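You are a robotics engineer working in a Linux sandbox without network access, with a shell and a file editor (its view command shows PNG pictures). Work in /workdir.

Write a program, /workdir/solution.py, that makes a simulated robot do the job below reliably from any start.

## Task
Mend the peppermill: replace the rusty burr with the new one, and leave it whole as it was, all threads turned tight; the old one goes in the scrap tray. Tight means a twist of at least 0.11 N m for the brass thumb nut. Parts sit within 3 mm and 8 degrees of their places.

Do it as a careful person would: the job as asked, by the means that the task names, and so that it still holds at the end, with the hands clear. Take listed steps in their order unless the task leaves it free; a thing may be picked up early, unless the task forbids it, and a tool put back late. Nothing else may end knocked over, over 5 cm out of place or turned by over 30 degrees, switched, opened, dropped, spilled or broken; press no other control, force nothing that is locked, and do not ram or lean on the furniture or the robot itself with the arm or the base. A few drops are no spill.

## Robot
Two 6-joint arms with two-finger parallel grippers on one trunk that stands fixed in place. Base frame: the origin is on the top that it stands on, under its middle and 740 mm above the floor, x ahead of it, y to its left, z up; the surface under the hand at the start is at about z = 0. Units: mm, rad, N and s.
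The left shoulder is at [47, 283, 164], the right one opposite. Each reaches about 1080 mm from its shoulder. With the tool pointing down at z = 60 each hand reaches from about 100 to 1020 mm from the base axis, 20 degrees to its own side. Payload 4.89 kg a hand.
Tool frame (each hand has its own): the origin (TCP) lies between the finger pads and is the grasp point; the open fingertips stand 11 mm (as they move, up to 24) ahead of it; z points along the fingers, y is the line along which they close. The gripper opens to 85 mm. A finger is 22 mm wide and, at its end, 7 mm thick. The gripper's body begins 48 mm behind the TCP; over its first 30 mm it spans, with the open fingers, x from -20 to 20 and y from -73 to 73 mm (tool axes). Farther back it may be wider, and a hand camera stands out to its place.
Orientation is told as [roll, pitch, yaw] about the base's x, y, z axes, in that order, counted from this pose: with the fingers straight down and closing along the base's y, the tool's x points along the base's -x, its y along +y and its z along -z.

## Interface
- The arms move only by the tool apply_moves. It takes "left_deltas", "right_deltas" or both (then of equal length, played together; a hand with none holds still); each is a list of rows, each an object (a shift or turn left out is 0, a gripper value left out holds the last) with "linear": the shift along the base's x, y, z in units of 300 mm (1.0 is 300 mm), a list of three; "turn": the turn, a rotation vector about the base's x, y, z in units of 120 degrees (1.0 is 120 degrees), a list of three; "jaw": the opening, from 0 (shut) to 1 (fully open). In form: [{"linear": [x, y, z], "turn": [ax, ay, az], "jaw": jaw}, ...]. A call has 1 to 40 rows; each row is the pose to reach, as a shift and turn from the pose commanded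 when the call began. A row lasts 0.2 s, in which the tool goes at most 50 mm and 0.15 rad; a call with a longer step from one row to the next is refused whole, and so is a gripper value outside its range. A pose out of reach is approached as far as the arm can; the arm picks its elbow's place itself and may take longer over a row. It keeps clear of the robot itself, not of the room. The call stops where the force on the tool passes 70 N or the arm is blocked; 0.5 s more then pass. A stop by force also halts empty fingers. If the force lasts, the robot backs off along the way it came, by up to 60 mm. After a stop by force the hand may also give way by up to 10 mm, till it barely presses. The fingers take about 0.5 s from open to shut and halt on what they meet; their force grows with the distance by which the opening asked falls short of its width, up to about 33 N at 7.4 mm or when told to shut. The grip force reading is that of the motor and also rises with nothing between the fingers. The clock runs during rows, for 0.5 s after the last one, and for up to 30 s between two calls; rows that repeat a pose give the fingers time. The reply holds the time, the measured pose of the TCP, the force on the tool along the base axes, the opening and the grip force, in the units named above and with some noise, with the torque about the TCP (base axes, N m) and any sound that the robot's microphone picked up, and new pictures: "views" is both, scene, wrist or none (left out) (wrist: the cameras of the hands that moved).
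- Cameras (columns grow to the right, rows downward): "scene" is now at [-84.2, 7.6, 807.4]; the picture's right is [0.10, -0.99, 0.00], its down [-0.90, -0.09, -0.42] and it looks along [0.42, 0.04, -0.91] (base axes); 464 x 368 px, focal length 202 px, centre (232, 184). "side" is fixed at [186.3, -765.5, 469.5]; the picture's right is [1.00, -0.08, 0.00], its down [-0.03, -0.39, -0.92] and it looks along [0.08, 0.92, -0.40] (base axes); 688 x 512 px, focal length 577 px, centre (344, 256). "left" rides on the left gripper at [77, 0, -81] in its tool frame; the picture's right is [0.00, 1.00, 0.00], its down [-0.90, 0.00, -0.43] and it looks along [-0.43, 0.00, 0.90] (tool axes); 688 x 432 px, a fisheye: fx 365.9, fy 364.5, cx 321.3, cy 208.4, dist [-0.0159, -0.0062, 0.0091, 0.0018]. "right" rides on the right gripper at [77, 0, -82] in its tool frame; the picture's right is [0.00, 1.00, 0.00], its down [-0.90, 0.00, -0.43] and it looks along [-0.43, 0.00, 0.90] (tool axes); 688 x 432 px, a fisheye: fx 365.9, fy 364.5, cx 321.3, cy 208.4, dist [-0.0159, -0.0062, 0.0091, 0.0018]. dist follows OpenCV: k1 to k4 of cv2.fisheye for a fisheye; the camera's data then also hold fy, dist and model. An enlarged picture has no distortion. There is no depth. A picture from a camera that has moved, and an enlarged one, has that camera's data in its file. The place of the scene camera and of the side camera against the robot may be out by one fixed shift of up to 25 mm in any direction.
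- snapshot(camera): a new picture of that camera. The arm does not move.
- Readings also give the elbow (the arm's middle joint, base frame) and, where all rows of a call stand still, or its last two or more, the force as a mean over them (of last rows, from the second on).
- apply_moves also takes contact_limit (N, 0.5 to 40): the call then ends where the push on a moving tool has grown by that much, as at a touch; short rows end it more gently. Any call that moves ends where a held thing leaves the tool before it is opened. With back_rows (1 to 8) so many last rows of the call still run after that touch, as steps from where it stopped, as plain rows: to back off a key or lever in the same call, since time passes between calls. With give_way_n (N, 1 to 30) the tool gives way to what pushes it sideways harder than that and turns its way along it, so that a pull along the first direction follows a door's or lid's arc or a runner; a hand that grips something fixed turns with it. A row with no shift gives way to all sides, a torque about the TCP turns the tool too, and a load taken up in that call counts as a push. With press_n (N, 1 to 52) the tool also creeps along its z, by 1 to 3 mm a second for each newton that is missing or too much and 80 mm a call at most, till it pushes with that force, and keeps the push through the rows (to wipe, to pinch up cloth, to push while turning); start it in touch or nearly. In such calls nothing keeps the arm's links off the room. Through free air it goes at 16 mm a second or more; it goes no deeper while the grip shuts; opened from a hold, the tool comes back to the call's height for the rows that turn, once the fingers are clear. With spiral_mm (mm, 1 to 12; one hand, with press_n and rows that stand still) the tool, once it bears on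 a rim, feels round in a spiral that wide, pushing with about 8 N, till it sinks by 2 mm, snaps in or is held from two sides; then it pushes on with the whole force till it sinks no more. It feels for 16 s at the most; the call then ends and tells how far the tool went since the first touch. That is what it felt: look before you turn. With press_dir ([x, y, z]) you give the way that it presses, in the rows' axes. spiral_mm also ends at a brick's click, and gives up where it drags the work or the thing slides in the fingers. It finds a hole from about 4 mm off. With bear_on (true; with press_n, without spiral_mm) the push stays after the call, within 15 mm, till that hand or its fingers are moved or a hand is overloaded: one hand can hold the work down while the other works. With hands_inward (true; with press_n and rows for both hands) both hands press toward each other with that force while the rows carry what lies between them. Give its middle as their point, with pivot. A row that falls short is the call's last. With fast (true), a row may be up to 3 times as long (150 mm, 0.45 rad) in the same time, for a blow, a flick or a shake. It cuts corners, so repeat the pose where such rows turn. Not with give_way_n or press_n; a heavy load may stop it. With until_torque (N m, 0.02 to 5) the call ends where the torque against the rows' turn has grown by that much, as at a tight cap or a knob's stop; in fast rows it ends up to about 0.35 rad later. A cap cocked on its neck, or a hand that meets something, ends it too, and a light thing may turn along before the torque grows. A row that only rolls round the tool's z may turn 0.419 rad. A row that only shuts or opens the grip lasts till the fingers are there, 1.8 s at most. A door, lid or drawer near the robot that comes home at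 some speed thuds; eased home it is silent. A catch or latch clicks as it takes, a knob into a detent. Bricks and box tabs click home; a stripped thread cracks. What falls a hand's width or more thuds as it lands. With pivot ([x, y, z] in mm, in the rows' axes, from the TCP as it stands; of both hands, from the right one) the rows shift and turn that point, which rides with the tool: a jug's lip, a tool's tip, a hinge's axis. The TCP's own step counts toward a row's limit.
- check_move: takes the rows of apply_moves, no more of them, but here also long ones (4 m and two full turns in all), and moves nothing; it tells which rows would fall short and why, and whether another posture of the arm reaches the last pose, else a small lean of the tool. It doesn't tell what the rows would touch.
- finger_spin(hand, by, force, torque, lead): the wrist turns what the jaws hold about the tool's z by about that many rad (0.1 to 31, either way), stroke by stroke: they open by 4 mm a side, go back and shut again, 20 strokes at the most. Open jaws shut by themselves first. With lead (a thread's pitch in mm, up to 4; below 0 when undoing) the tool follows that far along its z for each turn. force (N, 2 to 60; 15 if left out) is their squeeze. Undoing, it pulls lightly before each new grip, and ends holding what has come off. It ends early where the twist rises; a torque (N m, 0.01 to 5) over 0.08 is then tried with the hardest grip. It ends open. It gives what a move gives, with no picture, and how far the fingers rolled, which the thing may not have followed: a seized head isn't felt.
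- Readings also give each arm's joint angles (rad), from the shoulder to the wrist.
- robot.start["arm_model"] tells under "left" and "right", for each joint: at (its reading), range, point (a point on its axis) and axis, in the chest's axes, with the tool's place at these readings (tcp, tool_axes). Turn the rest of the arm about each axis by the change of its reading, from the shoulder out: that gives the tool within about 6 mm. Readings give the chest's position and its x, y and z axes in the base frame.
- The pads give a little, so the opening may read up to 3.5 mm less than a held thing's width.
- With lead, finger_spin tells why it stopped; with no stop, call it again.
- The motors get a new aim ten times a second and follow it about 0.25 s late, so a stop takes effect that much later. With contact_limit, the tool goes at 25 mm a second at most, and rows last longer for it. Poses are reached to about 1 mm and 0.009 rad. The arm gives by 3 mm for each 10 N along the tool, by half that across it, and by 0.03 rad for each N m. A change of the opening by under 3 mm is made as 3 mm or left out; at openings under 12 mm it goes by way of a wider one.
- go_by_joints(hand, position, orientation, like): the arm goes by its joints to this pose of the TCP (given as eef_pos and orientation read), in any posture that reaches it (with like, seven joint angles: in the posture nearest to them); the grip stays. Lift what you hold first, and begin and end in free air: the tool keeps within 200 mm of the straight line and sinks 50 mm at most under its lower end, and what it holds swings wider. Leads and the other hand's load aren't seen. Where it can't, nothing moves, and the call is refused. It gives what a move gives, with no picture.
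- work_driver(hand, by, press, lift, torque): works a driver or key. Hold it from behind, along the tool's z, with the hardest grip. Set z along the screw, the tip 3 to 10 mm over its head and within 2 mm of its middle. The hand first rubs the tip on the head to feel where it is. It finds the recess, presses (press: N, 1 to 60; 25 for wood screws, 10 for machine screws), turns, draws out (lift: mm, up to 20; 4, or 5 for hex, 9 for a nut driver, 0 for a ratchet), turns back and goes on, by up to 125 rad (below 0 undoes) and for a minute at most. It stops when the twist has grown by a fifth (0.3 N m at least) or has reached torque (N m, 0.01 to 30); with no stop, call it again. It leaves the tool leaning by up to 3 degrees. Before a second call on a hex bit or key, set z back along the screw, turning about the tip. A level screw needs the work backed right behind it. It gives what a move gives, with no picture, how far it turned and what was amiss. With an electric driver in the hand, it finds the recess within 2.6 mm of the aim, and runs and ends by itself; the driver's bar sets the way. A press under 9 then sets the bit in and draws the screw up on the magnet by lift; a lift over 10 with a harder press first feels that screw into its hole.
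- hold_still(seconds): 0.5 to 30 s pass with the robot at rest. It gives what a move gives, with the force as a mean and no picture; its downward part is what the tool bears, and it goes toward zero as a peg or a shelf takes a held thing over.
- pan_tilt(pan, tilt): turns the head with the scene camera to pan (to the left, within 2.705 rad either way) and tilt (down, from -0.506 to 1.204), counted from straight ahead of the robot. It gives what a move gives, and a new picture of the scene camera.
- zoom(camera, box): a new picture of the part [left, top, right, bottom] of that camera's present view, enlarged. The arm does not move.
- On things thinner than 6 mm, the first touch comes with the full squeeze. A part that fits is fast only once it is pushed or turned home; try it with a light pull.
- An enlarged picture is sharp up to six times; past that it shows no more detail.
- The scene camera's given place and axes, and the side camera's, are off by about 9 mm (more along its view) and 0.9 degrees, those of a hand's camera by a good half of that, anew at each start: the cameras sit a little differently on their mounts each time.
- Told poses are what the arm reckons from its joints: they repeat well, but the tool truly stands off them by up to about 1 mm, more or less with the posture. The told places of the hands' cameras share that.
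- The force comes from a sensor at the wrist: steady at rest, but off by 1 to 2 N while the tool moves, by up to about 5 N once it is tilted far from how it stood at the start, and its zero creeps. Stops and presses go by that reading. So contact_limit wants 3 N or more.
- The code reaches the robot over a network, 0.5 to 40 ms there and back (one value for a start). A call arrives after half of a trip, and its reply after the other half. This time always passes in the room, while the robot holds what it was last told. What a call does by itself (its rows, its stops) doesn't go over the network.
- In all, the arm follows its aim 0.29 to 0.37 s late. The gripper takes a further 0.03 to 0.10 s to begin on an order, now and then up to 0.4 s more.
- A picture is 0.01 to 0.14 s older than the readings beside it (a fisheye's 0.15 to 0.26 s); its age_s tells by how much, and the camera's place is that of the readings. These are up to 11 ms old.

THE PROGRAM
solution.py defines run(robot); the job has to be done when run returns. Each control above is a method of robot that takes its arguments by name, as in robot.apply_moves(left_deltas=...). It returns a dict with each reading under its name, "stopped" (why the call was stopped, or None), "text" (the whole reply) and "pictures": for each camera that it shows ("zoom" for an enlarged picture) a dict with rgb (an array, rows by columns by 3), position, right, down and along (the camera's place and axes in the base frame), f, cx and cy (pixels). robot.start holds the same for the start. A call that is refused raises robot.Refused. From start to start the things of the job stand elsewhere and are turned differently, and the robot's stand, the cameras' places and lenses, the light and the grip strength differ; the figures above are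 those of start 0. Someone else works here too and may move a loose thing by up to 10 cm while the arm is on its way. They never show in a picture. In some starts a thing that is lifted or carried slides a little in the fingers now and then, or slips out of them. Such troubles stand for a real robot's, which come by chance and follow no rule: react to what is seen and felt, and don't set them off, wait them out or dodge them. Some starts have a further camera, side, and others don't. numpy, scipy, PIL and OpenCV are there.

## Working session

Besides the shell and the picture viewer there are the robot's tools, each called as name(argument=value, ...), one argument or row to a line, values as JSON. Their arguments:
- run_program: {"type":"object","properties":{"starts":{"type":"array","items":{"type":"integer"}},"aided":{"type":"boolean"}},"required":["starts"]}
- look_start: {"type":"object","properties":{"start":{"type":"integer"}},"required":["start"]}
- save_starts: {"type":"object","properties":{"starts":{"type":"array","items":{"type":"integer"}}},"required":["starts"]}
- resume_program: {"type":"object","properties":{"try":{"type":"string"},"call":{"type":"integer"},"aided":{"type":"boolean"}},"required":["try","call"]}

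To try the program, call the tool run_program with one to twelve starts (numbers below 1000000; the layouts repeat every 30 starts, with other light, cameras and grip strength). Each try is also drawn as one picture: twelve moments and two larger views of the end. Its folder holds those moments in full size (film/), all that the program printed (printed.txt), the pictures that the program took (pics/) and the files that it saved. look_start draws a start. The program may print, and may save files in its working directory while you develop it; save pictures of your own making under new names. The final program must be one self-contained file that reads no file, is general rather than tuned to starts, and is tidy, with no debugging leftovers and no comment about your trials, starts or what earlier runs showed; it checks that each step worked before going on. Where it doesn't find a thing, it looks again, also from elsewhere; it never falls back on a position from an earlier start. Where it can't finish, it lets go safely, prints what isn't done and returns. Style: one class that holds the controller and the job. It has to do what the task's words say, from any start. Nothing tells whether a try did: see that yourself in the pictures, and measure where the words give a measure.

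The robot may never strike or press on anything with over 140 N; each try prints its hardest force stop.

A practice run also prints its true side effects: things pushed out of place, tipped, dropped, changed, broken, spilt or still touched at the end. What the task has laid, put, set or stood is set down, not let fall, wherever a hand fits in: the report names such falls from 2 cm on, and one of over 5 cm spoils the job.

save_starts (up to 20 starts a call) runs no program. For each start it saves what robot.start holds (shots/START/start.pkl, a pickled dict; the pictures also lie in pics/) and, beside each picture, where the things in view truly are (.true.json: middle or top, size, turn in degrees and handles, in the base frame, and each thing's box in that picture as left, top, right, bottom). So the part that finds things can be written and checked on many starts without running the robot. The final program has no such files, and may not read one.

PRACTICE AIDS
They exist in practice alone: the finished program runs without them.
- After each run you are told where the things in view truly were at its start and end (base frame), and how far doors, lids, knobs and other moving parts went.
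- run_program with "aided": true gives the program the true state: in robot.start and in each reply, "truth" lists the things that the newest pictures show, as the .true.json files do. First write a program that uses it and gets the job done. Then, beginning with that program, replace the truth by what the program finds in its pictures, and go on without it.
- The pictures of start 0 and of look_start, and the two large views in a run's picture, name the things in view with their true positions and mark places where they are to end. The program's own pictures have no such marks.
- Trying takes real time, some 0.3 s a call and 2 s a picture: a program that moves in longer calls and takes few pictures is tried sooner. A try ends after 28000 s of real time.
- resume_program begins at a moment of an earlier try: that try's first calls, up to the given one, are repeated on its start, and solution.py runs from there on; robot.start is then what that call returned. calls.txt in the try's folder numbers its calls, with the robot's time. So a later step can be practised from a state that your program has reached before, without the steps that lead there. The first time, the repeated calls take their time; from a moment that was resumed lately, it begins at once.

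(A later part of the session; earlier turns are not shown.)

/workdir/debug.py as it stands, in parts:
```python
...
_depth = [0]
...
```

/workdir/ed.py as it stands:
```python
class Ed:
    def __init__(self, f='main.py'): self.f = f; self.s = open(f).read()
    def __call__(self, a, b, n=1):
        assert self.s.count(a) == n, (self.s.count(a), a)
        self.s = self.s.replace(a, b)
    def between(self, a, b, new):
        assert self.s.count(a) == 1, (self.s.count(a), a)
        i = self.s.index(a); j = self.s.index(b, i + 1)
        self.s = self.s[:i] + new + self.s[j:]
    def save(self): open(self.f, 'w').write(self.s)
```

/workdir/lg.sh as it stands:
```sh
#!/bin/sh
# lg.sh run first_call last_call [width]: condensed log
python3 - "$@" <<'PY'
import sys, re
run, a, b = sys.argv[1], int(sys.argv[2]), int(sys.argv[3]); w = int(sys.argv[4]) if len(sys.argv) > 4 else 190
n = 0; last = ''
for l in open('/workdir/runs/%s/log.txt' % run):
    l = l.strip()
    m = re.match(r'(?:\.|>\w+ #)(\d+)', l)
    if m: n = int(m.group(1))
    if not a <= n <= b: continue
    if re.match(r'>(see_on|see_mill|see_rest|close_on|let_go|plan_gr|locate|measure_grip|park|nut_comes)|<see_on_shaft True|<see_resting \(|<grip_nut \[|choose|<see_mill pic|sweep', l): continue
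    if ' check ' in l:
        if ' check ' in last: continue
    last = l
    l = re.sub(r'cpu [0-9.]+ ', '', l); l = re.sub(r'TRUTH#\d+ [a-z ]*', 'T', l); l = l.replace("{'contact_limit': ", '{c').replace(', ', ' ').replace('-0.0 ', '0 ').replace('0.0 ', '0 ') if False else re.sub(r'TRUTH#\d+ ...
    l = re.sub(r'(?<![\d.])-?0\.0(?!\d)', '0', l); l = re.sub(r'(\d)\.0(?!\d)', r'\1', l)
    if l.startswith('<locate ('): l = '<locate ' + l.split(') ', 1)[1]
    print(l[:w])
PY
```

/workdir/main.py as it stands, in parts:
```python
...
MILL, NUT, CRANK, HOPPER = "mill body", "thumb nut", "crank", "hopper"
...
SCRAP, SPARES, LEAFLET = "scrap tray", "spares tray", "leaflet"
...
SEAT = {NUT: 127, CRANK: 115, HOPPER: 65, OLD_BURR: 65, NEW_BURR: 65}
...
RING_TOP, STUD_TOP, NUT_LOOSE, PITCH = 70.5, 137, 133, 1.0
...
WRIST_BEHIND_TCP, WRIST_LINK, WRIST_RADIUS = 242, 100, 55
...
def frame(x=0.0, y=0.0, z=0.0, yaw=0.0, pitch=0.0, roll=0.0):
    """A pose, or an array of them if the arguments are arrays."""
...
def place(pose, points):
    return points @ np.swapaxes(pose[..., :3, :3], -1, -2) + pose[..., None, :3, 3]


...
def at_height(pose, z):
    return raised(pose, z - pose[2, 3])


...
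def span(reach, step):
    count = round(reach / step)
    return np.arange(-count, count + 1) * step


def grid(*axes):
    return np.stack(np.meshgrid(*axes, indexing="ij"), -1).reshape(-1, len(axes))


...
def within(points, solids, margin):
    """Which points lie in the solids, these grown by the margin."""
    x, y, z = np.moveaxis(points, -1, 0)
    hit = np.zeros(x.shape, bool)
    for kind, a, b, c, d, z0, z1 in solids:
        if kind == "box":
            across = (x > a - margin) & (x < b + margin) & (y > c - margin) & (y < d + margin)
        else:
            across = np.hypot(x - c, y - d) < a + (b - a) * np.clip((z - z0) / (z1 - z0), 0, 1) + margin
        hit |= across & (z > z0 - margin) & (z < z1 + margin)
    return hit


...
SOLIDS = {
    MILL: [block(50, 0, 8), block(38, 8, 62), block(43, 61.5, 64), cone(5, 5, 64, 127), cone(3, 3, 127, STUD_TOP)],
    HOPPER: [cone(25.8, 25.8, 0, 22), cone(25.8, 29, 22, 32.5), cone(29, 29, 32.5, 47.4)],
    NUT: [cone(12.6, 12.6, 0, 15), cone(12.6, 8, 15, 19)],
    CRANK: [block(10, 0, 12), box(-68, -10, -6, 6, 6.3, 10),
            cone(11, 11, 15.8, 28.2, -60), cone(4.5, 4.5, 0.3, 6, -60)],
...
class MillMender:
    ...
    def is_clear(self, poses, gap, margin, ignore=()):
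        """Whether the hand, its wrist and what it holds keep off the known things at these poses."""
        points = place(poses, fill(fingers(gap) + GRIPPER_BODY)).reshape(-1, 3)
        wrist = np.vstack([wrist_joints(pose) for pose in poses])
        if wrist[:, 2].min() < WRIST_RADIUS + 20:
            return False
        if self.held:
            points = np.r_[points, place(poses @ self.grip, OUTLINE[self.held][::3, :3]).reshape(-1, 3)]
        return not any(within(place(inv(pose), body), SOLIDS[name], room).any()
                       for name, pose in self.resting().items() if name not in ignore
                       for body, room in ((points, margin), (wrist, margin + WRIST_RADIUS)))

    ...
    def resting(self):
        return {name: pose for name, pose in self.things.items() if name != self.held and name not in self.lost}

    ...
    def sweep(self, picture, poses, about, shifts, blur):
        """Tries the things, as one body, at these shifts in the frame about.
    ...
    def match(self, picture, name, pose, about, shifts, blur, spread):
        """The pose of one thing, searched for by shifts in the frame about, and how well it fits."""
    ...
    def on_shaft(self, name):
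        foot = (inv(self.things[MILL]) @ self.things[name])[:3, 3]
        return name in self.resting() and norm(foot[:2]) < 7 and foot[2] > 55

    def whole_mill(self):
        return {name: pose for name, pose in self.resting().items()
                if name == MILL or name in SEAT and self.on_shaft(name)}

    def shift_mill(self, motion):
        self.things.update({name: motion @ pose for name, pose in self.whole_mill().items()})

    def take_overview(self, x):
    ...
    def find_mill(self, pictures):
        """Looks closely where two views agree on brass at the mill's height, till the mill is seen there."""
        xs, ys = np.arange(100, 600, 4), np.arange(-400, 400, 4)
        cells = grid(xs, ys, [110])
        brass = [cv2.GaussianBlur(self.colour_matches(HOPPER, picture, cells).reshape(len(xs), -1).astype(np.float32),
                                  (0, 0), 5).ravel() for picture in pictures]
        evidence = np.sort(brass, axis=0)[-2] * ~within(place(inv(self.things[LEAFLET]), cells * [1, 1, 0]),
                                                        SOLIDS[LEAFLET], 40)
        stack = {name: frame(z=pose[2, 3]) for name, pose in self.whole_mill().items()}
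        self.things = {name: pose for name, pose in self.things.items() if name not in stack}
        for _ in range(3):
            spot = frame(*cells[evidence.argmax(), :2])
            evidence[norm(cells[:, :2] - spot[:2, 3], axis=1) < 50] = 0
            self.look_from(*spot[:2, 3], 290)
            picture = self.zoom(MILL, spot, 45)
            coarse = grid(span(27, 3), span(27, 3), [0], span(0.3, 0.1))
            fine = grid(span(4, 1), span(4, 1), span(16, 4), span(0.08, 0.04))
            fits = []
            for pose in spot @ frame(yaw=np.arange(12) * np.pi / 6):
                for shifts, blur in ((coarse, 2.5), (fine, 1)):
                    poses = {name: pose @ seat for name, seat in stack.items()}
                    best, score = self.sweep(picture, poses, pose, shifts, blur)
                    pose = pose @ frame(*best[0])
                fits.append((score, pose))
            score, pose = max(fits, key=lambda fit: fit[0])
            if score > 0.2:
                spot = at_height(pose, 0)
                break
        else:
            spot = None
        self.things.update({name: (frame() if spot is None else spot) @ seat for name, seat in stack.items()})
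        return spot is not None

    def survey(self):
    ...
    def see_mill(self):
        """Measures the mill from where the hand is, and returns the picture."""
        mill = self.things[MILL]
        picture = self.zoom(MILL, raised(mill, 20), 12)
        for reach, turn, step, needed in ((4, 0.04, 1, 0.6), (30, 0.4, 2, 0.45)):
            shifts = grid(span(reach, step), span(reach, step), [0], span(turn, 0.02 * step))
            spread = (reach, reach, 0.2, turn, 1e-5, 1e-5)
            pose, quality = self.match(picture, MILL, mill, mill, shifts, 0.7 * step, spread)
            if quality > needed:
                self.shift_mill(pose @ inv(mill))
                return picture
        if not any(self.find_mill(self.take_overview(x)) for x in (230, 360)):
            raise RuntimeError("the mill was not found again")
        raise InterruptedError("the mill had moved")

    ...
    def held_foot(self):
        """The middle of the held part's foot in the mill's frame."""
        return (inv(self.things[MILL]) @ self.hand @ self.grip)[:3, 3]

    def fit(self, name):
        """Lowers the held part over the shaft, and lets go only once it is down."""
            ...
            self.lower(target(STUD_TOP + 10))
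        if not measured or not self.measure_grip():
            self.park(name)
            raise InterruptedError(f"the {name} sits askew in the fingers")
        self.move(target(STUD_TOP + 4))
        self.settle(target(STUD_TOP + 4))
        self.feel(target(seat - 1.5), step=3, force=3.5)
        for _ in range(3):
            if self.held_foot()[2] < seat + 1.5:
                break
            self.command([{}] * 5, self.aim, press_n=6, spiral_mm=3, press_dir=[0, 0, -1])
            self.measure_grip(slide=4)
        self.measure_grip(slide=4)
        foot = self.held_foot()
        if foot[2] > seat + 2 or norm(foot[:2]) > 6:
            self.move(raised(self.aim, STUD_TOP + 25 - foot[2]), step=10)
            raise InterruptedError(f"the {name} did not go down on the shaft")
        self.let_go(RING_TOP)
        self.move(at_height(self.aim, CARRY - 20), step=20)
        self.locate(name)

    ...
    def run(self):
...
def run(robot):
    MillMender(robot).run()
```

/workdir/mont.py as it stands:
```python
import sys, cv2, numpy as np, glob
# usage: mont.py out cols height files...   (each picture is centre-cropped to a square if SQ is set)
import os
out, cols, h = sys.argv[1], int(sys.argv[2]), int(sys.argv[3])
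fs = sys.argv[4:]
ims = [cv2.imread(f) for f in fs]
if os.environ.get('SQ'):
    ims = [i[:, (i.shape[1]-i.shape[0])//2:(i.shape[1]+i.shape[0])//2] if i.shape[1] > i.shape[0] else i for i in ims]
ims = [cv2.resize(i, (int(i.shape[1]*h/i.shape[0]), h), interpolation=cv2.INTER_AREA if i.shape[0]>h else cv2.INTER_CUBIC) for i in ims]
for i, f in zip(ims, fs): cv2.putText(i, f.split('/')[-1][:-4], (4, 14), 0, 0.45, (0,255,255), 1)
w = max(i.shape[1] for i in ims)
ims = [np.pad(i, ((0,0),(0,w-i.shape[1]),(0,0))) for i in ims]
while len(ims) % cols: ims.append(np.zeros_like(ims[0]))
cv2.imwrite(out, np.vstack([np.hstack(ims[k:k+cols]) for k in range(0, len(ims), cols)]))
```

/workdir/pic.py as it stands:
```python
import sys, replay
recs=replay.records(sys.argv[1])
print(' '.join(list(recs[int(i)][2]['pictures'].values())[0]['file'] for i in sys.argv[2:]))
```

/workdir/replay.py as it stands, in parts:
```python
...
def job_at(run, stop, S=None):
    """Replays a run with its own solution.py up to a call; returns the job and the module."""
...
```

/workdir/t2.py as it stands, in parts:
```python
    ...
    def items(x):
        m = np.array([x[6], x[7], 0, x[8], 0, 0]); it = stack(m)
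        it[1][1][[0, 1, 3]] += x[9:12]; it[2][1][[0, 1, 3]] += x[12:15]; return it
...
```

```bash
cd /workdir && n=$(grep -n "bring #.* hopper fit" runs/043_start85/log.txt | head -1 | sed 's/.*#\([0-9]*\).*/\1/'); ./lg.sh 043_start85 $n $((n+150)) 260 | grep -v '^match' | head -90
```

```text
is_part new burr True q 0.84 col 1.00 rg -0.20 bg 0.21 g 0.14
<locate T[324 -6] yaw -151 tilt 0 z [65 92] | est (324.2 -7 64.5 | 28.7 -0.1 -0.5) err [0.2 -1]
>bring #218 hopper fit is_fitted
>pick #218 hopper
<plan_grasp (0 0 41.8 | 0 0 0) cpu 0
.220 t345  [326.4 -7.5 200] [0.002 0.169 -0.281] F [-0.2 0.3 -1] Mz 0.01 gap 85.1
.222 t353 {c6} [350.2 -170.4 86.1] [-0.005 0 0.501] F [0.1 0.1 -0.3] Mz 0.03 gap 85.1
is_part hopper False q 0.04 col 0.08 rg -0.01 bg 0.00 g 0.15
<locate RAISED InterruptedError('the hopper is not where it was')
<pick RAISED InterruptedError('the hopper is not where it was')
PRINT the hopper is not where it was; trying again
>search #224 hopper
.225 t356  [350.3 -170.4 86.1] [-0.005 0 0.501] F [0 0.2 -0.2] Mz 0.02 gap 85.1
>scan #225 hopper [350.16 -170.4] 0.550
is_part hopper True q 0.96 col 1.00 rg 0.10 bg -1.24 g -0.14
.233 t373 {c6} [307.7 -213 120.4] [0.004 -0.001 0.291] F [-0.2 0 0.1] Mz 0.03 gap 85.1
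is_part hopper True q 0.95 col 1.00 rg 0.10 bg -1.01 g -0.00
<scan True cpu 12.1
<search None T[307 -210] yaw -149 tilt 0 z [0 48] | est (307.2 -210.6 -0.1 | -149.4 0 0) err [0.2 -0.6]
>pick #235 hopper
<plan_grasp (0 0 41.8 | 180 0 0) cpu 0
.237 t380  [307.7 -213 120.5] [0.004 -0.001 0.291] F [-0.1 -0.1 0.1] Mz 0.03 gap 85.1
.239 t387 {c6} [307.2 -210.5 86.2] [-0.004 -0.004 0.534] F [0 0.2 0.1] Mz 0.02 gap 85.1
is_part hopper True q 0.92 col 0.92 rg 0.11 bg -0.96 g 0.09
<locate T[307 -210] yaw -149 tilt 0 z [0 48] | est (307.3 -210.8 -0.3 | -149.2 0 0) err [0.3 -0.8]
.243 t392 {c6} [307.3 -210.4 41.9] [-0.004 -0.002 0.534] F [0.4 0 -0.2] Mz 0 gap 85.1
is_part hopper True q 0.85 col 0.58 rg 0.06 bg -0.38 g 0.20
<locate T[307 -210] yaw -149 tilt 0 z [0 48] | est (307.4 -210.8 -0.2 | -149.3 0 0) err [0.4 -0.8]
.246 t395  [307.2 -210.4 42.1] [-0.004 -0.004 0.534] F [0.6 -0.5 0.2] Mz -0.01 gap 58.1
>fit #247 hopper
.249 t399  [344.2 -63 220.5] [-0.005 -0.002 0.515] F [-0.2 -0.3 -0.5] Mz -0.01 gap 0 !! heard: thud stopped in row 9 (right hand): the held thing left the tool; the commanded pose is now the measured one
<fit RAISED InterruptedError('the hopper slipped out of the fingers')
PRINT the hopper slipped out of the fingers; trying again
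>search #249 hopper
.250 t400  [344.4 -62.8 220.2] [-0.001 -0.002 0.515] F [-0.2 -0.6 -0.4] Mz 0.01 gap 84.7
is_part hopper False q 0.21 col 0.08 rg 0.14 bg -0.12 g -0.56
is_part hopper False q 0.21 col 0.08 rg 0.14 bg -0.12 g -0.56
<see_on_shaft False cpu 0.7
>scan #253 hopper [344.16 -63.23] 0.550
is_part hopper False q 0.48 col 0.08 rg 0.12 bg -0.11 g -0.53
is_part hopper False q 0.40 col 0.08 rg 0.10 bg -0.00 g -0.94
is_part hopper False q 0.11 col 0.00 rg -0.04 bg 0.01 g 0.20
is_part hopper False q 0.47 col 0.00 rg -0.18 bg 0.24 g -1.02
<scan False cpu 29.1
>scan #264 hopper [390 -110] 0.550
is_part hopper True q 0.81 col 0.75 rg 0.07 bg -0.74 g 0.11
.272 t457 {c6} [337.4 -267.8 119.9] [-0.002 0.002 0.09] F [0 0.3 -0.1] Mz 0.02 gap 84.7
is_part hopper True q 0.76 col 1.00 rg 0.08 bg -0.74 g 0.10
<scan True cpu 11.2
<search None T[337 -267] yaw 145 tilt 180 z [0 48] | est (337.4 -266.9 48 | 29.7 1.1 -180) err [0.4 0.1]
>pick #274 hopper
.275 check 7 right hand would fall short: row 5 6 7 (row 5: the arm would meet the robot's body; short by 10 mm and 0 rad; another posture of the arm reaches the last pose)
<plan_grasp (0 -8.8 35.2 | 90 -28.6 0) cpu 0.2
.279 t464  [337.5 -267.8 120] [-0.002 0 0.09] F [0.2 -0.1 0.3] Mz 0.02 gap 84.7
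.281 t473 {c6} [332.4 -259.7 86.5] [0.002 -0.501 -1.056] F [1.4 -0.7 0.8] Mz -0.01 gap 84.7
is_part hopper False q 0.67 col 0.25 rg -0.12 bg 0.10 g 0.51
<locate T[337 -267] yaw 145 tilt 180 z [0 48] | est (337.4 -266.9 48 | 29.7 1.1 -180) err [0.4 0.1]
.285 t478 {c6} [332.5 -259.5 34.6] [0.002 -0.501 -1.056] F [1.3 -0.7 0.9] Mz -0.01 gap 84.7
is_part hopper True q 0.83 col 0.54 rg 0.18 bg -0.73 g -0.43
<locate T[337 -267] yaw 145 tilt 180 z [0 48] | est (336.6 -266.3 48.4 | 29.6 0 180) err [-0.4 0.7]
.288 t481 {c4} [332.6 -258.4 35.9] [0.004 -0.501 -1.056] F [1.7 -0.5 0.9] Mz -0.04 gap 84.7
.289 t483  [332.6 -258.3 35.8] [0.004 -0.501 -1.056] F [1.9 -0.6 0.6] Mz -0.05 gap 57.7
>set_down #290 [(424.3 -300.8 31.9 | 89 0 -94) (410.6 -277 31.9 | 157.8 0 -94) (409.8 -323.2 31.9 | 20.3 0 -94) (464.3 -300.7 31.9 | 89.2 0 -94) ..]
.294 t496 {c6} [410.7 -300.5 89.4] [0.002 0.998 -0.021] F [-0.5 2.3 -4.3] Mz 0.35 gap 57.7
<measure_grip True grip (14.8 -0.2 6.2 | 89.2 0.2 -151.3) T[400 -300] yaw -99 tilt 94 z [38 119] | est (423.9 -301 80.4 | 88.5 0.7 -94.1) err [23.9 -1]
.297 t500 {c6} [410.9 -300.6 48.8] [0.018 1 0.002] F [-0.3 2 -4.4] Mz 0.31 gap 57.7
.298 t502 {c3} [410.7 -300.7 41.2] [0.018 1 0.002] F [-0.1 2 -4.1] Mz 0.29 gap 57.7
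.299 t503  [410.8 -300.7 41.3] [0.018 1 0.002] F [-0.1 2.7 -2.2] Mz 0.32 gap 85.1
>search #300 hopper
.301 t506  [461.5 -301.4 73.9] [0.018 1 0.002] F [-0.5 2 -2.6] Mz 0.28 gap 85.1
>scan #301 hopper [423.9 -301.02] 0.550
is_part hopper True q 0.65 col 0.54 rg 0.06 bg -0.46 g 0.27
.309 t522 {c6} [407 -278.6 120.5] [0.003 0.005 0.038] F [0.2 -0.2 0.1] Mz 0.02 gap 85.1
is_part hopper False q 0.27 col 0.67 rg 0.07 bg -0.49 g 0.24
is_part hopper False q 0.22 col 0.75 rg 0.04 bg -0.48 g 0.13
is_part hopper False q 0.19 col 1.00 rg 0.09 bg -0.76 g 0.17
<scan False cpu 23.3
>scan #318 hopper [390 -330] 0.550
is_part hopper True q 0.68 col 0.46 rg 0.02 bg -0.26 g 0.28
.326 t562 {c6} [408.3 -280.1 120.1] [0.002 0.002 0.04] F [0.1 0.1 -0.3] Mz 0.03 gap 85.1
is_part hopper False q 0.56 col 0.29 rg -0.01 bg -0.10 g 0.37
is_part hopper False q 0.25 col 0.58 rg 0.07 bg -0.53 g 0.19
is_part hopper False q 0.26 col 0.62 rg 0.03 bg -0.43 g 0.20
is_part hopper False q 0.21 col 0.54 rg 0.04 bg -0.67 g -0.15
<scan False cpu 23.8
>scan #335 hopper [390 -110] 0.550
is_part hopper True q 0.71 col 0.46 rg -0.03 bg -0.11 g 0.43
.343 t604 {c6} [407.9 -279.8 120.2] [0 0.004 0.044] F [0.2 0 -0.3] Mz 0.04 gap 85.1
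is_part hopper False q 0.63 col 0.29 rg -0.01 bg -0.11 g 0.35
is_part hopper False q 0.36 col 0.54 rg 0.12 bg -1.09 g -0.35
```

```bash
cd /workdir && python3 mont.py v/a.png 3 420 $(python3 pic.py 043_start85 306 311 328) $(python3 pic.py 043_start84 204 231 237); ./lg.sh 043_start85 525 540 250 | grep -v '^match\|is_part'
```

```text
<scan False cpu 22.3
<search RAISED RuntimeError('the hopper was not found')
<bring RAISED RuntimeError('the hopper was not found')
PRINT Stopped: the hopper was not found. Not done: fit the hopper fit the crank fit the thumb nut tighten the thumb nut.
>withdraw #535
.536 t1167  [203.7 329.8 289.6] [0.007 -0.004 1.222] F [0.7 0.3 -0.6] Mz 0.02 gap 85.1
<withdraw RAISED InterruptedError('the arm did not get where it was sent')
PRINT The hand is not clear: the arm did not get where it was sent.
END calls 537 clock 1167.5 cpu 538.636976064
```

View /workdir/v/a.png

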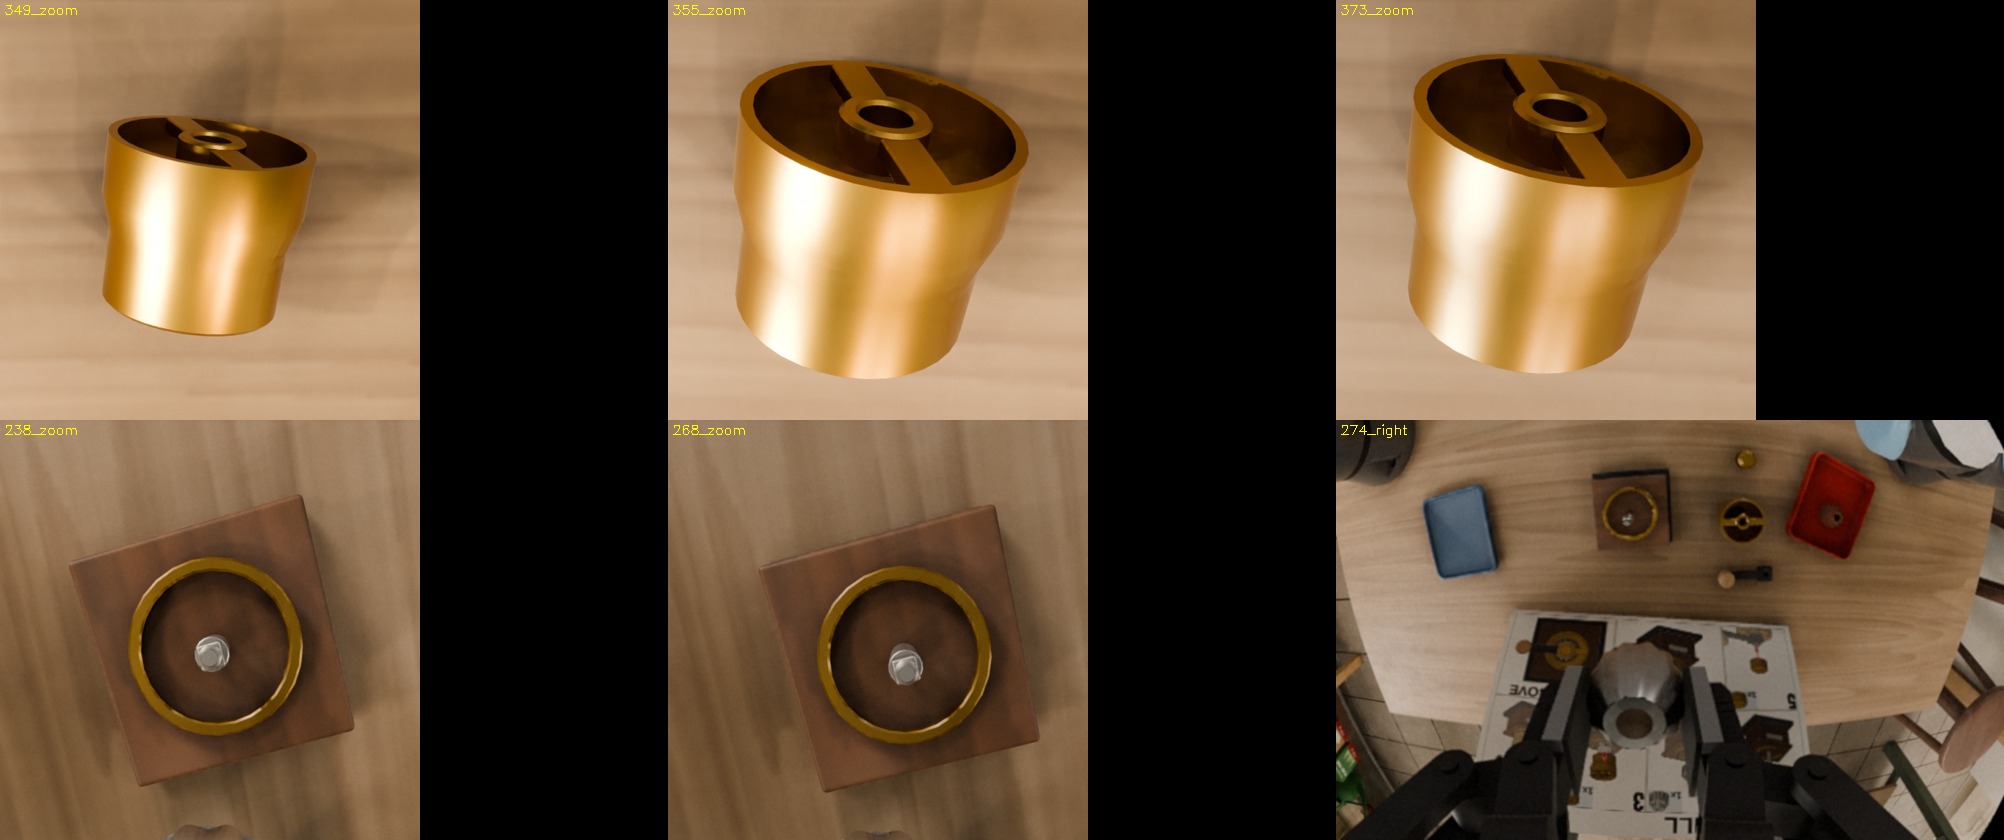

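```bash
cd /workdir && grep -l "mill had moved" runs/*/printed.txt; grep -h "^ *sweep" runs/043_start84/log.txt | awk '{print $NF}' | sed -n '25,60p' | tr '\n' ' '; echo; for r in runs/043_*; do echo -n "$(grep -h '^ *sweep' $r/log.txt | head -24 | awk 'NR%2==0{print $NF}' | sort | tail -1) "; done; echo; for r in runs/043_* runs/033_* runs/032_*; do echo -n "$(grep -h 'match pic.* mill body' $r/log.txt | awk '{print $NF}' | tr -d ']' | sort | head -1) "; done; echo; cat summ.py; cat tab.py | head -30; ls shots | head -40 | tr '\n' ' '
```

```text
runs/026_start19/printed.txt
runs/043_start84/printed.txt
0.43 0.44 0.45 0.44 0.44 
0.63 0.56 0.61 0.66 0.57 0.56 0.64 0.60 0.63 0.63 0.59 0.53 
0.667 0.643 0.793 0.699 0.100 0.690 0.715 0.735 0.704 0.729 0.677 0.617 0.647 0.701 0.633 0.705 0.677 0.713 0.661 0.712 0.696 0.746 0.696 0.744 0.761 0.622 0.710 0.597 0.628 0.628 
import sys, re, glob, collections, numpy as np
q = collections.defaultdict(list)
for d in sorted(glob.glob('runs/%s_*' % sys.argv[1]), key=lambda d: int(d.split('start')[1])):
    L = [l.strip() for l in open(d + '/log.txt')]
    ev = []; n = 0; ctx = ''
    for i, l in enumerate(L):
        m = re.match(r'(?:\.|>\w+ #)(\d+)', l)
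        if m: n = int(m.group(1))
        if l.startswith('PRINT') and 'mended' not in l: ev.append('#%d %s' % (n, l[6:].replace('; trying again', '')[:70]))
        if l.startswith('>straighten') or l.startswith('>stand_up'): ev.append('#%d %s' % (n, l[:22]))
        if 'Traceback' in l: ev.append('TRACEBACK')
        if re.match(r'>(see_mill|see_on_shaft|see_resting|measure_grip)', l): ctx = l.split()[0][1:]
        m = re.match(r'match pic#(\d+) ([a-z ]+) \[.*, ([\d.]+)\]', l)
        if m: q[ctx, m.group(2)].append((float(m.group(3)), d.split('start')[1] + '#' + m.group(1)))
    sp = sum('spiral_mm' in l for l in L); tq = [l.split()[1] for l in L if l.startswith('<torque_up')]
    cal = [l.split()[-1] for l in L if l.startswith('adjust')][-1:]
    print(d.split('start')[1], 'ok' if any('mended' in l for l in L) else 'FAIL', L[-1].split(' cpu')[0][4:], 'cal', cal, 'spirals', sp, 'torque', tq, ev)
if len(sys.argv) > 2:
    for k in sorted(q):
        v = sorted(q[k]); print(k, len(v), 'med %.2f' % v[len(v) // 2][0], v[:4])
import pickle, json, glob
for i in range(30):
    s=pickle.load(open(f'shots/{i}/start.pkl','rb'))
    T={}
    for f in glob.glob(f'shots/{i}/pics/*.true.json'):
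        for t in json.load(open(f))['things']: T[t['name']]=t
    def g(n):
        if n not in T: return '-'
        t=T[n]; c=t.get('centre',t.get('top')); return f"({c[0]:.0f},{c[1]:.0f},{t['yaw']:.0f})"
    print(i, 'side' in s['pictures'], 'mill',g('peppermill body'),'crank',T['mill crank']['yaw'],'burr',g('new burr'),'scrap',g('mill scrap'),'leaf',g('peppermill leaflet'), T['peppermill body']['size'], T['brass hopper']['foot_top_z'], set(T)-{'peppermill body','new burr','brass hopper','mill crank','brass thumb nut','rusty burr','mill scrap','peppermill leaflet','scrap tray','blue spares tray'} or '')
0 1 10 11 12 13 14 15 16 17 18 19 2 20 21 22 23 24 25 26 27 28 29 3 4 5 6 7 8 9 
```

```bash
cd /workdir && python3 - <<'E'
from ed import Ed
rep = Ed()
rep.between('''        for reach, turn, step, needed in ((4, 0.04''', '''        if not any(self.find_mill(self.take_overview(x))''', '''        shifts, spread = grid(span(4, 1), span(4, 1), [0], span(0.04, 0.02)), (4, 4, 0.2, 0.04, 1e-5, 1e-5)
        fits = [self.match(picture, MILL, mill, mill, shifts, 0.7, spread)]
        if fits[0][1] < 0.6:
            best, _ = self.sweep(picture, self.whole_mill(), mill, grid(span(30, 2), span(30, 2)), 1.4)
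            guesses = mill @ frame(*best[0][:3], span(0.4, 0.08))
            fits += [self.match(picture, MILL, guess, guess, shifts, 0.7, spread) for guess in guesses]
        pose, quality = max(fits, key=lambda fit: fit[1])
        if quality > 0.45:
            self.shift_mill(pose @ inv(mill))
            return picture
''')
rep.between('''        if kind == "box":
            across = (x > a - margin)''', '''    return hit''', '''        if kind == "box":
            across = [np.maximum(a - x, x - b), np.maximum(c - y, y - d)]
        else:
            across = [np.hypot(x - c, y - d) - a - (b - a) * np.clip((z - z0) / (z1 - z0), 0, 1)]
        beyond = np.array(across + [np.maximum(z0 - z, z - z1)])
        hit |= (norm(np.maximum(beyond, 0), axis=0) if margin > 0 else beyond.max(0)) < margin
''')
rep("(wrist, margin + WRIST_RADIUS)", "(wrist, WRIST_RADIUS + 2 * margin)")
rep("        cells = grid(xs, ys, [110])\n", "        cells = grid(xs, ys, [SEAT[CRANK] - 5 if self.on_shaft(HOPPER) else RING_TOP])\n")
rep('''        evidence = np.sort(brass, axis=0)[-2] * ~within(place(inv(self.things[LEAFLET]), cells * [1, 1, 0]),
                                                        SOLIDS[LEAFLET], 40)
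        stack = {name: frame(z=pose[2, 3]) for name, pose in self.whole_mill().items()}
        self.things = {name: pose for name, pose in self.things.items() if name not in stack}
''', '''        evidence = np.sort(brass, axis=0)[-2]
        stack = {name: frame(z=pose[2, 3]) for name, pose in self.whole_mill().items()}
        last = self.things[MILL]
        self.things = {name: pose for name, pose in self.things.items() if name not in stack}
        for name, pose in self.resting().items():
            evidence[within(place(inv(pose), cells * [1, 1, 0]), SOLIDS[name], 35)] = -1
''')
rep('''            evidence[norm(cells[:, :2] - spot[:2, 3], axis=1) < 50] = 0
''', '''            evidence[norm(cells[:, :2] - spot[:2, 3], axis=1) < 50] = -1
''')
rep('''            if score > 0.2:
                spot = at_height(pose, 0)
                break
        else:
            spot = None
        self.things.update({name: (frame() if spot is None else spot) @ seat for name, seat in stack.items()})
        return spot is not None
''', '''            found = score > 0.25
            if found:
                break
        self.things.update({name: at_height(pose if found else last, 0) @ seat for name, seat in stack.items()})
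        return found
''')
rep("if self.held_foot()[2] < seat + 1.5:", "if self.held_foot()[2] < seat + 2.5:")
rep("if foot[2] > seat + 2 or norm(foot[:2]) > 6:", "if foot[2] > seat + 2.8 or norm(foot[:2]) > 12:")
rep.save()
E
cat > t8.py <<'E'
import replay, numpy as np, importlib.util, subprocess, sys, time
subprocess.run('cat main.py debug.py > /tmp/cur.py', shell=True)
spec = importlib.util.spec_from_file_location('cur', '/tmp/cur.py'); C = importlib.util.module_from_spec(spec); spec.loader.exec_module(C)
def at(run, call):
    job, S = replay.job_at(run, call)
    j = C.MillMender.__new__(C.MillMender); j.__dict__.update(job.__dict__); C._LOG = sys.stdout; C._depth[0] = 0
    j.robot._r.stop = None; j.robot._r.i = call
    return j
if __name__ == '__main__':
    j = at('043_start84', 229)
    j.see_mill()
E
python3 t8.py 2>&1 | cut -c1-200 | tail -18; grep -h -B3 "spiral_mm" runs/03[235]_*/log.txt runs/043_*/log.txt | grep "contact_limit': 3.5\|spiral" | cut -c1-230 | head -60
```

```text
the new burr did not go down on the shaft; trying again
replay ended (230, 'hold_still')
>see_mill #229
  match pic#231 mill body [(211.0 -17.0 0.0 | 93.4 -0.0 -0.0), 0.454]
  match pic#231 mill body [(209.9 -16.8 -0.0 | 72.8 -0.0 0.0), 0.398]
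  match pic#231 mill body [(209.9 -16.8 -0.0 | 75.2 -0.0 0.0), 0.377]
  match pic#231 mill body [(209.9 -16.8 -0.0 | 81.7 -0.0 0.0), 0.393]
  match pic#231 mill body [(209.9 -16.8 -0.0 | 87.4 -0.0 -0.0), 0.406]
  match pic#231 mill body [(210.0 -16.9 -0.0 | 93.6 -0.0 -0.0), 0.663]
  match pic#231 mill body [(210.0 -16.9 -0.0 | 93.6 -0.0 -0.0), 0.662]
  match pic#231 mill body [(209.9 -16.8 -0.0 | 96.0 -0.0 -0.0), 0.505]
  match pic#231 mill body [(209.9 -16.8 -0.0 | 104.6 -0.0 -0.0), 0.380]
  match pic#231 mill body [(209.9 -16.8 -0.0 | 108.0 -0.0 -0.0), 0.378]
  match pic#231 mill body [(209.9 -16.8 -0.0 | 112.7 -0.0 -0.0), 0.370]
  match pic#231 mill body [(209.9 -16.8 -0.0 | 118.0 -0.0 -0.0), 0.378]
<see_mill pic#231 cpu 4.0 TRUTH#231 mill body [211.0, -17.0] yaw -86.0 tilt 0 z [0.0, 137.0] | est (210.0 -16.9 -0.0 | 93.6 -0.0 -0.0) err [-1.0, 0.1]
    .258 t339 {'contact_limit': 3.5} [155.8, 73.1, 157.2] [0.0, 0.332, 1.063] F [-1.0, -1.8, 0.2] Mz 0.03 gap 31.9  
    .259 t348 {'press_n': 6, 'spiral_mm': 3, 'press_dir': [0, 0, -1]} [155.5, 72.8, 97.0] [-0.001, 0.333, 1.063] F [-1.4, 1.0, 1.6] Mz -0.01 gap 31.9  
    .369 t482 {'contact_limit': 3.5} [151.6, 68.2, 163.3] [0.002, -0.003, 2.097] F [-0.6, -0.9, -0.4] Mz -0.01 gap 24.3  
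    .370 t489 {'press_n': 6, 'spiral_mm': 3, 'press_dir': [0, 0, -1]} [152.0, 67.2, 160.3] [0.003, -0.014, 2.096] F [-1.4, 2.7, -0.2] Mz -0.03 gap 23.9 !! stopped in row 5 (right hand): it sank and bears again, or is held from two
    .200 t293 {'contact_limit': 3.5} [302.8, -57.2, 156.5] [0.0, 0.199, 1.459] F [-0.4, 0.4, 0.2] Mz 0.03 gap 31.9  
    .201 t304 {'press_n': 6, 'spiral_mm': 3, 'press_dir': [0, 0, -1]} [302.7, -57.7, 95.3] [0.003, 0.197, 1.451] F [0.4, 0.6, 1.1] Mz 0.03 gap 31.9 !! stopped in row 5 (right hand): it sank and bears again, or is held from two sid
    .297 t410 {'contact_limit': 3.5} [216.9, -22.5, 154.2] [0.007, -0.003, 1.656] F [-0.4, 0.4, -0.8] Mz 0.02 gap 31.9  
    .298 t420 {'press_n': 6, 'spiral_mm': 3, 'press_dir': [0, 0, -1]} [215.1, -22.2, 93.6] [0.003, -0.005, 1.654] F [-3.8, 3.8, -0.6] Mz 0.02 gap 31.9 !! stopped in row 5 (right hand): it sank and bears again, or is held from two 
    .384 t524 {'contact_limit': 3.5} [215.4, -22.0, 152.5] [0.0, 0.008, 1.664] F [0.1, 0.4, -0.7] Mz 0.02 gap 19.9  
    .385 t531 {'press_n': 6, 'spiral_mm': 3, 'press_dir': [0, 0, -1]} [214.7, -22.1, 141.9] [-0.002, 0.007, 1.656] F [1.1, 0.5, 0.5] Mz 0.0 gap 19.9 !! stopped in row 5 (right hand): it sank and bears again, or is held from two si
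    .311 t445 {'contact_limit': 3.5} [325.3, -5.3, 151.8] [-0.001, 0.077, 0.494] F [0.1, -0.4, -1.6] Mz 0.0 gap 19.6  
    .312 t451 {'press_n': 6, 'spiral_mm': 3, 'press_dir': [0, 0, -1]} [325.7, -6.0, 141.8] [0.002, 0.077, 0.504] F [-0.7, 0.6, -0.1] Mz 0.01 gap 19.6 !! stopped in row 5 (right hand): it sank and bears again, or is held from two s
    .203 t312 {'contact_limit': 3.5} [236.8, -51.1, 155.4] [0.0, 0.187, 0.47] F [0.4, 0.1, -1.6] Mz 0.01 gap 32.0  
    .204 t322 {'press_n': 6, 'spiral_mm': 3, 'press_dir': [0, 0, -1]} [235.9, -50.8, 95.3] [0.0, 0.185, 0.461] F [1.0, -1.4, 0.1] Mz -0.01 gap 32.0 !! stopped in row 5 (right hand): it sank and bears again, or is held from two sid
    .266 t399 {'contact_limit': 3.5} [362.7, -201.7, 151.9] [0.003, 0.075, 1.152] F [-0.9, 0.3, -1.0] Mz 0.0 gap 19.5  
    .267 t408 {'press_n': 6, 'spiral_mm': 3, 'press_dir': [0, 0, -1]} [362.4, -202.2, 141.8] [0.002, 0.065, 1.152] F [0.5, 1.6, -0.8] Mz -0.04 gap 19.5 !! stopped in row 5 (right hand): it sank and bears again, or is held from two
    .217 t345 {'contact_limit': 3.5} [464.9, -107.6, 155.4] [0.005, -0.016, 1.508] F [-0.1, -0.4, -0.8] Mz -0.04 gap 32.0  
    .218 t354 {'press_n': 6, 'spiral_mm': 3, 'press_dir': [0, 0, -1]} [464.6, -109.5, 94.3] [0.0, -0.023, 1.509] F [-1.8, -2.2, 0.4] Mz -0.03 gap 32.0 !! stopped in row 5 (right hand): it sank and bears again, or is held from two 
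    .256 t399 {'contact_limit': 3.5} [464.1, -109.1, 120.3] [-0.003, -0.003, 1.415] F [-0.3, -0.4, -1.4] Mz -0.01 gap 57.5  
    .257 t400 {'contact_limit': 3.5} [463.8, -109.2, 119.9] [-0.003, -0.003, 1.415] F [-0.2, -0.5, -1.9] Mz -0.03 gap 57.5  
    .258 t415 {'press_n': 6, 'spiral_mm': 3, 'press_dir': [0, 0, -1]} [464.4, -109.7, 108.5] [-0.002, -0.003, 1.406] F [0.3, -0.3, -1.7] Mz -0.01 gap 57.5 !! stopped in row 5 (right hand): it sank and bears again, or is held from 
    .207 t302 {'contact_limit': 3.5} [229.9, 40.9, 155.8] [-0.009, 0.19, 0.22] F [0.4, -0.1, -1.6] Mz -0.03 gap 32.0  
    .208 t316 {'press_n': 6, 'spiral_mm': 3, 'press_dir': [0, 0, -1]} [232.1, 39.4, 94.3] [-0.003, 0.197, 0.211] F [0.7, 0.7, -0.2] Mz -0.01 gap 32.0 !! stopped in row 5 (right hand): it sank and bears again, or is held from two s
    .196 t314 {'contact_limit': 3.5} [279.4, -7.4, 154.5] [0.007, -0.01, 2.252] F [0.1, 0.0, -1.3] Mz 0.0 gap 32.0  
    .197 t324 {'press_n': 6, 'spiral_mm': 3, 'press_dir': [0, 0, -1]} [280.0, -8.2, 94.0] [0.005, -0.018, 2.248] F [-1.3, 0.2, 0.4] Mz 0.0 gap 32.0 !! stopped in row 5 (right hand): it sank and bears again, or is held from two sid
    .230 t365 {'contact_limit': 3.5} [280.5, -7.2, 128.7] [0.0, -0.005, 2.258] F [-0.1, -0.2, -2.2] Mz 0.0 gap 58.1  
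    .231 t370 {'press_n': 6, 'spiral_mm': 3, 'press_dir': [0, 0, -1]} [279.9, -7.8, 107.0] [0.002, -0.004, 2.258] F [-0.1, -0.2, -2.1] Mz 0.02 gap 58.1 !! stopped in row 5 (right hand): it sank and bears again, or is held from two
    .270 t416 {'contact_limit': 3.5} [280.0, -7.6, 151.3] [0.0, -0.005, 2.258] F [-0.3, -0.3, -1.3] Mz 0.0 gap 19.9  
    .271 t423 {'press_n': 6, 'spiral_mm': 3, 'press_dir': [0, 0, -1]} [279.8, -8.7, 141.6] [-0.004, -0.01, 2.249] F [-1.9, 2.4, -0.4] Mz 0.02 gap 19.9 !! stopped in row 5 (right hand): it sank and bears again, or is held from two 
    .224 t320 {'contact_limit': 3.5} [281.2, -73.3, 115.2] [0.002, 0.342, 0.641] F [1.3, -0.1, -0.9] Mz 0.0 gap 31.6  
    .225 t326 {'press_n': 6, 'spiral_mm': 3, 'press_dir': [0, 0, -1]} [280.6, -73.0, 96.9] [0.0, 0.344, 0.632] F [2.1, -0.6, 1.2] Mz 0.03 gap 31.6 !! stopped in row 5 (right hand): it sank and bears again, or is held from two side
    .329 t451 {'contact_limit': 3.5} [276.5, -76.3, 165.1] [0.0, -0.014, 1.69] F [0.3, -0.4, -0.8] Mz 0.01 gap 24.4  
    .330 t457 {'press_n': 6, 'spiral_mm': 3, 'press_dir': [0, 0, -1]} [276.0, -76.3, 161.7] [0.0, -0.018, 1.691] F [-1.1, 1.6, 0.1] Mz 0.04 gap 24.0 !! stopped in row 5 (right hand): it sank and bears again, or is held from two si
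    .188 t294 {'contact_limit': 3.5} [393.2, -78.5, 153.5] [0.003, -0.007, 1.042] F [-0.3, 0.1, -0.7] Mz -0.03 gap 31.5  
    .189 t305 {'press_n': 6, 'spiral_mm': 3, 'press_dir': [0, 0, -1]} [392.7, -79.6, 93.3] [0.002, -0.011, 1.044] F [-0.3, 0.2, 0.7] Mz 0.0 gap 31.5 !! stopped in row 5 (right hand): it sank and bears again, or is held from two si
    .193 t311 {'contact_limit': 3.5} [234.8, 92.7, 119.3] [-0.003, -0.016, 2.49] F [1.2, -0.4, -0.3] Mz 0.0 gap 32.0  
    .194 t328 {'press_n': 6, 'spiral_mm': 3, 'press_dir': [0, 0, -1]} [234.2, 92.4, 91.9] [0.008, -0.014, 2.5] F [-0.1, -1.3, 1.3] Mz 0.01 gap 31.7 !! stopped in row 5 (right hand): it sank and bears again, or is held from two sid
    .205 t306 {'contact_limit': 3.5} [318.9, -176.6, 156.0] [0.0, 0.182, 0.998] F [0.3, -0.2, -1.4] Mz -0.01 gap 32.0  
    .206 t322 {'press_n': 6, 'spiral_mm': 3, 'press_dir': [0, 0, -1]} [317.7, -174.9, 95.8] [0.002, 0.182, 1.0] F [-0.2, -0.3, 0.3] Mz -0.01 gap 32.0 !! stopped in row 5 (right hand): it sank and bears again, or is held from two s
    .272 t403 {'contact_limit': 3.5} [316.6, -177.9, 151.5] [0.0, 0.002, 1.524] F [0.2, -0.2, -0.4] Mz -0.02 gap 19.9  
    .273 t409 {'press_n': 6, 'spiral_mm': 3, 'press_dir': [0, 0, -1]} [315.8, -178.7, 141.7] [0.0, -0.005, 1.517] F [0.5, 2.1, -1.3] Mz 0.01 gap 19.9 !! stopped in row 5 (right hand): it sank and bears again, or is held from two s
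    .197 t306 {'contact_limit': 3.5} [294.7, -24.0, 155.7] [0.005, 0.188, 1.72] F [0.1, 0.4, -0.1] Mz 0.02 gap 31.9  
    .198 t314 {'press_n': 6, 'spiral_mm': 3, 'press_dir': [0, 0, -1]} [294.2, -24.7, 96.1] [0.002, 0.188, 1.719] F [0.4, 0.7, 0.9] Mz 0.04 gap 31.9 !! stopped in row 5 (right hand): it sank and bears again, or is held from two sid
    .437 t747 {'contact_limit': 3.5} [422.5, 97.3, 161.0] [-0.005, 0.011, 2.25] F [-0.4, 1.2, 0.4] Mz 0.0 gap 30.8  
    .438 t754 {'press_n': 6, 'spiral_mm': 3, 'press_dir': [0, 0, -1]} [422.8, 98.6, 100.1] [0.002, 0.036, 2.243] F [0.1, 1.5, 0.5] Mz 0.01 gap 30.8 !! stopped in row 5 (right hand): it sank and bears again, or is held from two sid
    .197 t294 {'contact_limit': 3.5} [236.9, -49.7, 155.7] [0.011, 0.187, 0.714] F [-1.3, 0.1, -1.4] Mz 0.03 gap 30.8  
    .198 t305 {'press_n': 6, 'spiral_mm': 3, 'press_dir': [0, 0, -1]} [236.0, -49.5, 95.8] [0.003, 0.178, 0.703] F [-0.2, -0.4, 0.3] Mz 0.03 gap 30.8 !! stopped in row 5 (right hand): it sank and bears again, or is held from two s
    .576 t990 {'contact_limit': 3.5} [265.8, -82.4, 155.6] [-0.002, 0.22, 1.29] F [0.6, 0.8, -1.1] Mz 0.03 gap 30.7  
    .577 t1000 {'press_n': 6, 'spiral_mm': 3, 'press_dir': [0, 0, -1]} [265.6, -81.7, 95.7] [-0.004, 0.227, 1.288] F [0.7, -1.0, 1.2] Mz 0.01 gap 30.7 !! stopped in row 5 (right hand): it sank and bears again, or is held from two 
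    .653 t1102 {'contact_limit': 3.5} [264.3, -86.3, 151.4] [0.004, 0.005, 1.555] F [-0.3, 0.5, -0.9] Mz 0.02 gap 20.0  
    .654 t1109 {'press_n': 6, 'spiral_mm': 3, 'press_dir': [0, 0, -1]} [263.9, -86.5, 141.5] [-0.009, 0.0, 1.555] F [2.7, 1.0, -1.0] Mz 0.04 gap 20.0 !! stopped in row 5 (right hand): it sank and bears again, or is held from two s
    .233 t392 {'contact_limit': 3.5} [342.0, 38.3, 154.0] [0.0, -0.004, 0.717] F [-0.2, -0.6, 0.4] Mz 0.0 gap 30.9  
    .234 t400 {'press_n': 6, 'spiral_mm': 3, 'press_dir': [0, 0, -1]} [341.4, 38.1, 93.9] [-0.003, -0.01, 0.717] F [-0.9, -0.9, 0.3] Mz 0.03 gap 30.9 !! stopped in row 5 (right hand): it sank and bears again, or is held from two s
    .264 t324 {'contact_limit': 3.5} [154.5, 73.7, 156.7] [0.0, 0.33, 1.323] F [-1.2, 0.5, 0.3] Mz 0.05 gap 30.8  
    .265 t334 {'press_n': 6, 'spiral_mm': 3, 'press_dir': [0, 0, -1]} [153.9, 74.1, 95.9] [-0.002, 0.344, 1.323] F [-1.8, 1.8, 5.3] Mz 0.01 gap 30.8  
    .432 t602 {'contact_limit': 3.5} [152.3, 67.1, 118.3] [-0.007, 0.0, 2.096] F [-0.7, -0.3, -1.3] Mz 0.0 gap 58.0  
    .433 t603 {'contact_limit': 3.5} [152.3, 66.9, 118.3] [-0.009, -0.002, 2.096] F [-0.6, -0.2, -2.6] Mz 0.0 gap 58.0  
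    .434 t616 {'press_n': 6, 'spiral_mm': 3, 'press_dir': [0, 0, -1]} [151.6, 67.3, 107.1] [0.002, -0.002, 2.101] F [-1.0, -0.2, -2.6] Mz -0.01 gap 58.0 !! stopped in row 5 (right hand): it sank and bears again, or is held from tw
    .466 t656 {'contact_limit': 3.5} [151.1, 67.9, 152.0] [-0.002, 0.0, 2.108] F [-0.8, -0.3, -1.3] Mz -0.01 gap 20.0  
    .467 t662 {'press_n': 6, 'spiral_mm': 3, 'press_dir': [0, 0, -1]} [150.8, 66.5, 142.1] [-0.003, -0.014, 2.108] F [-2.6, 4.4, -1.4] Mz -0.01 gap 19.6 !! stopped in row 5 (right hand): it sank and bears again, or is held from tw
```

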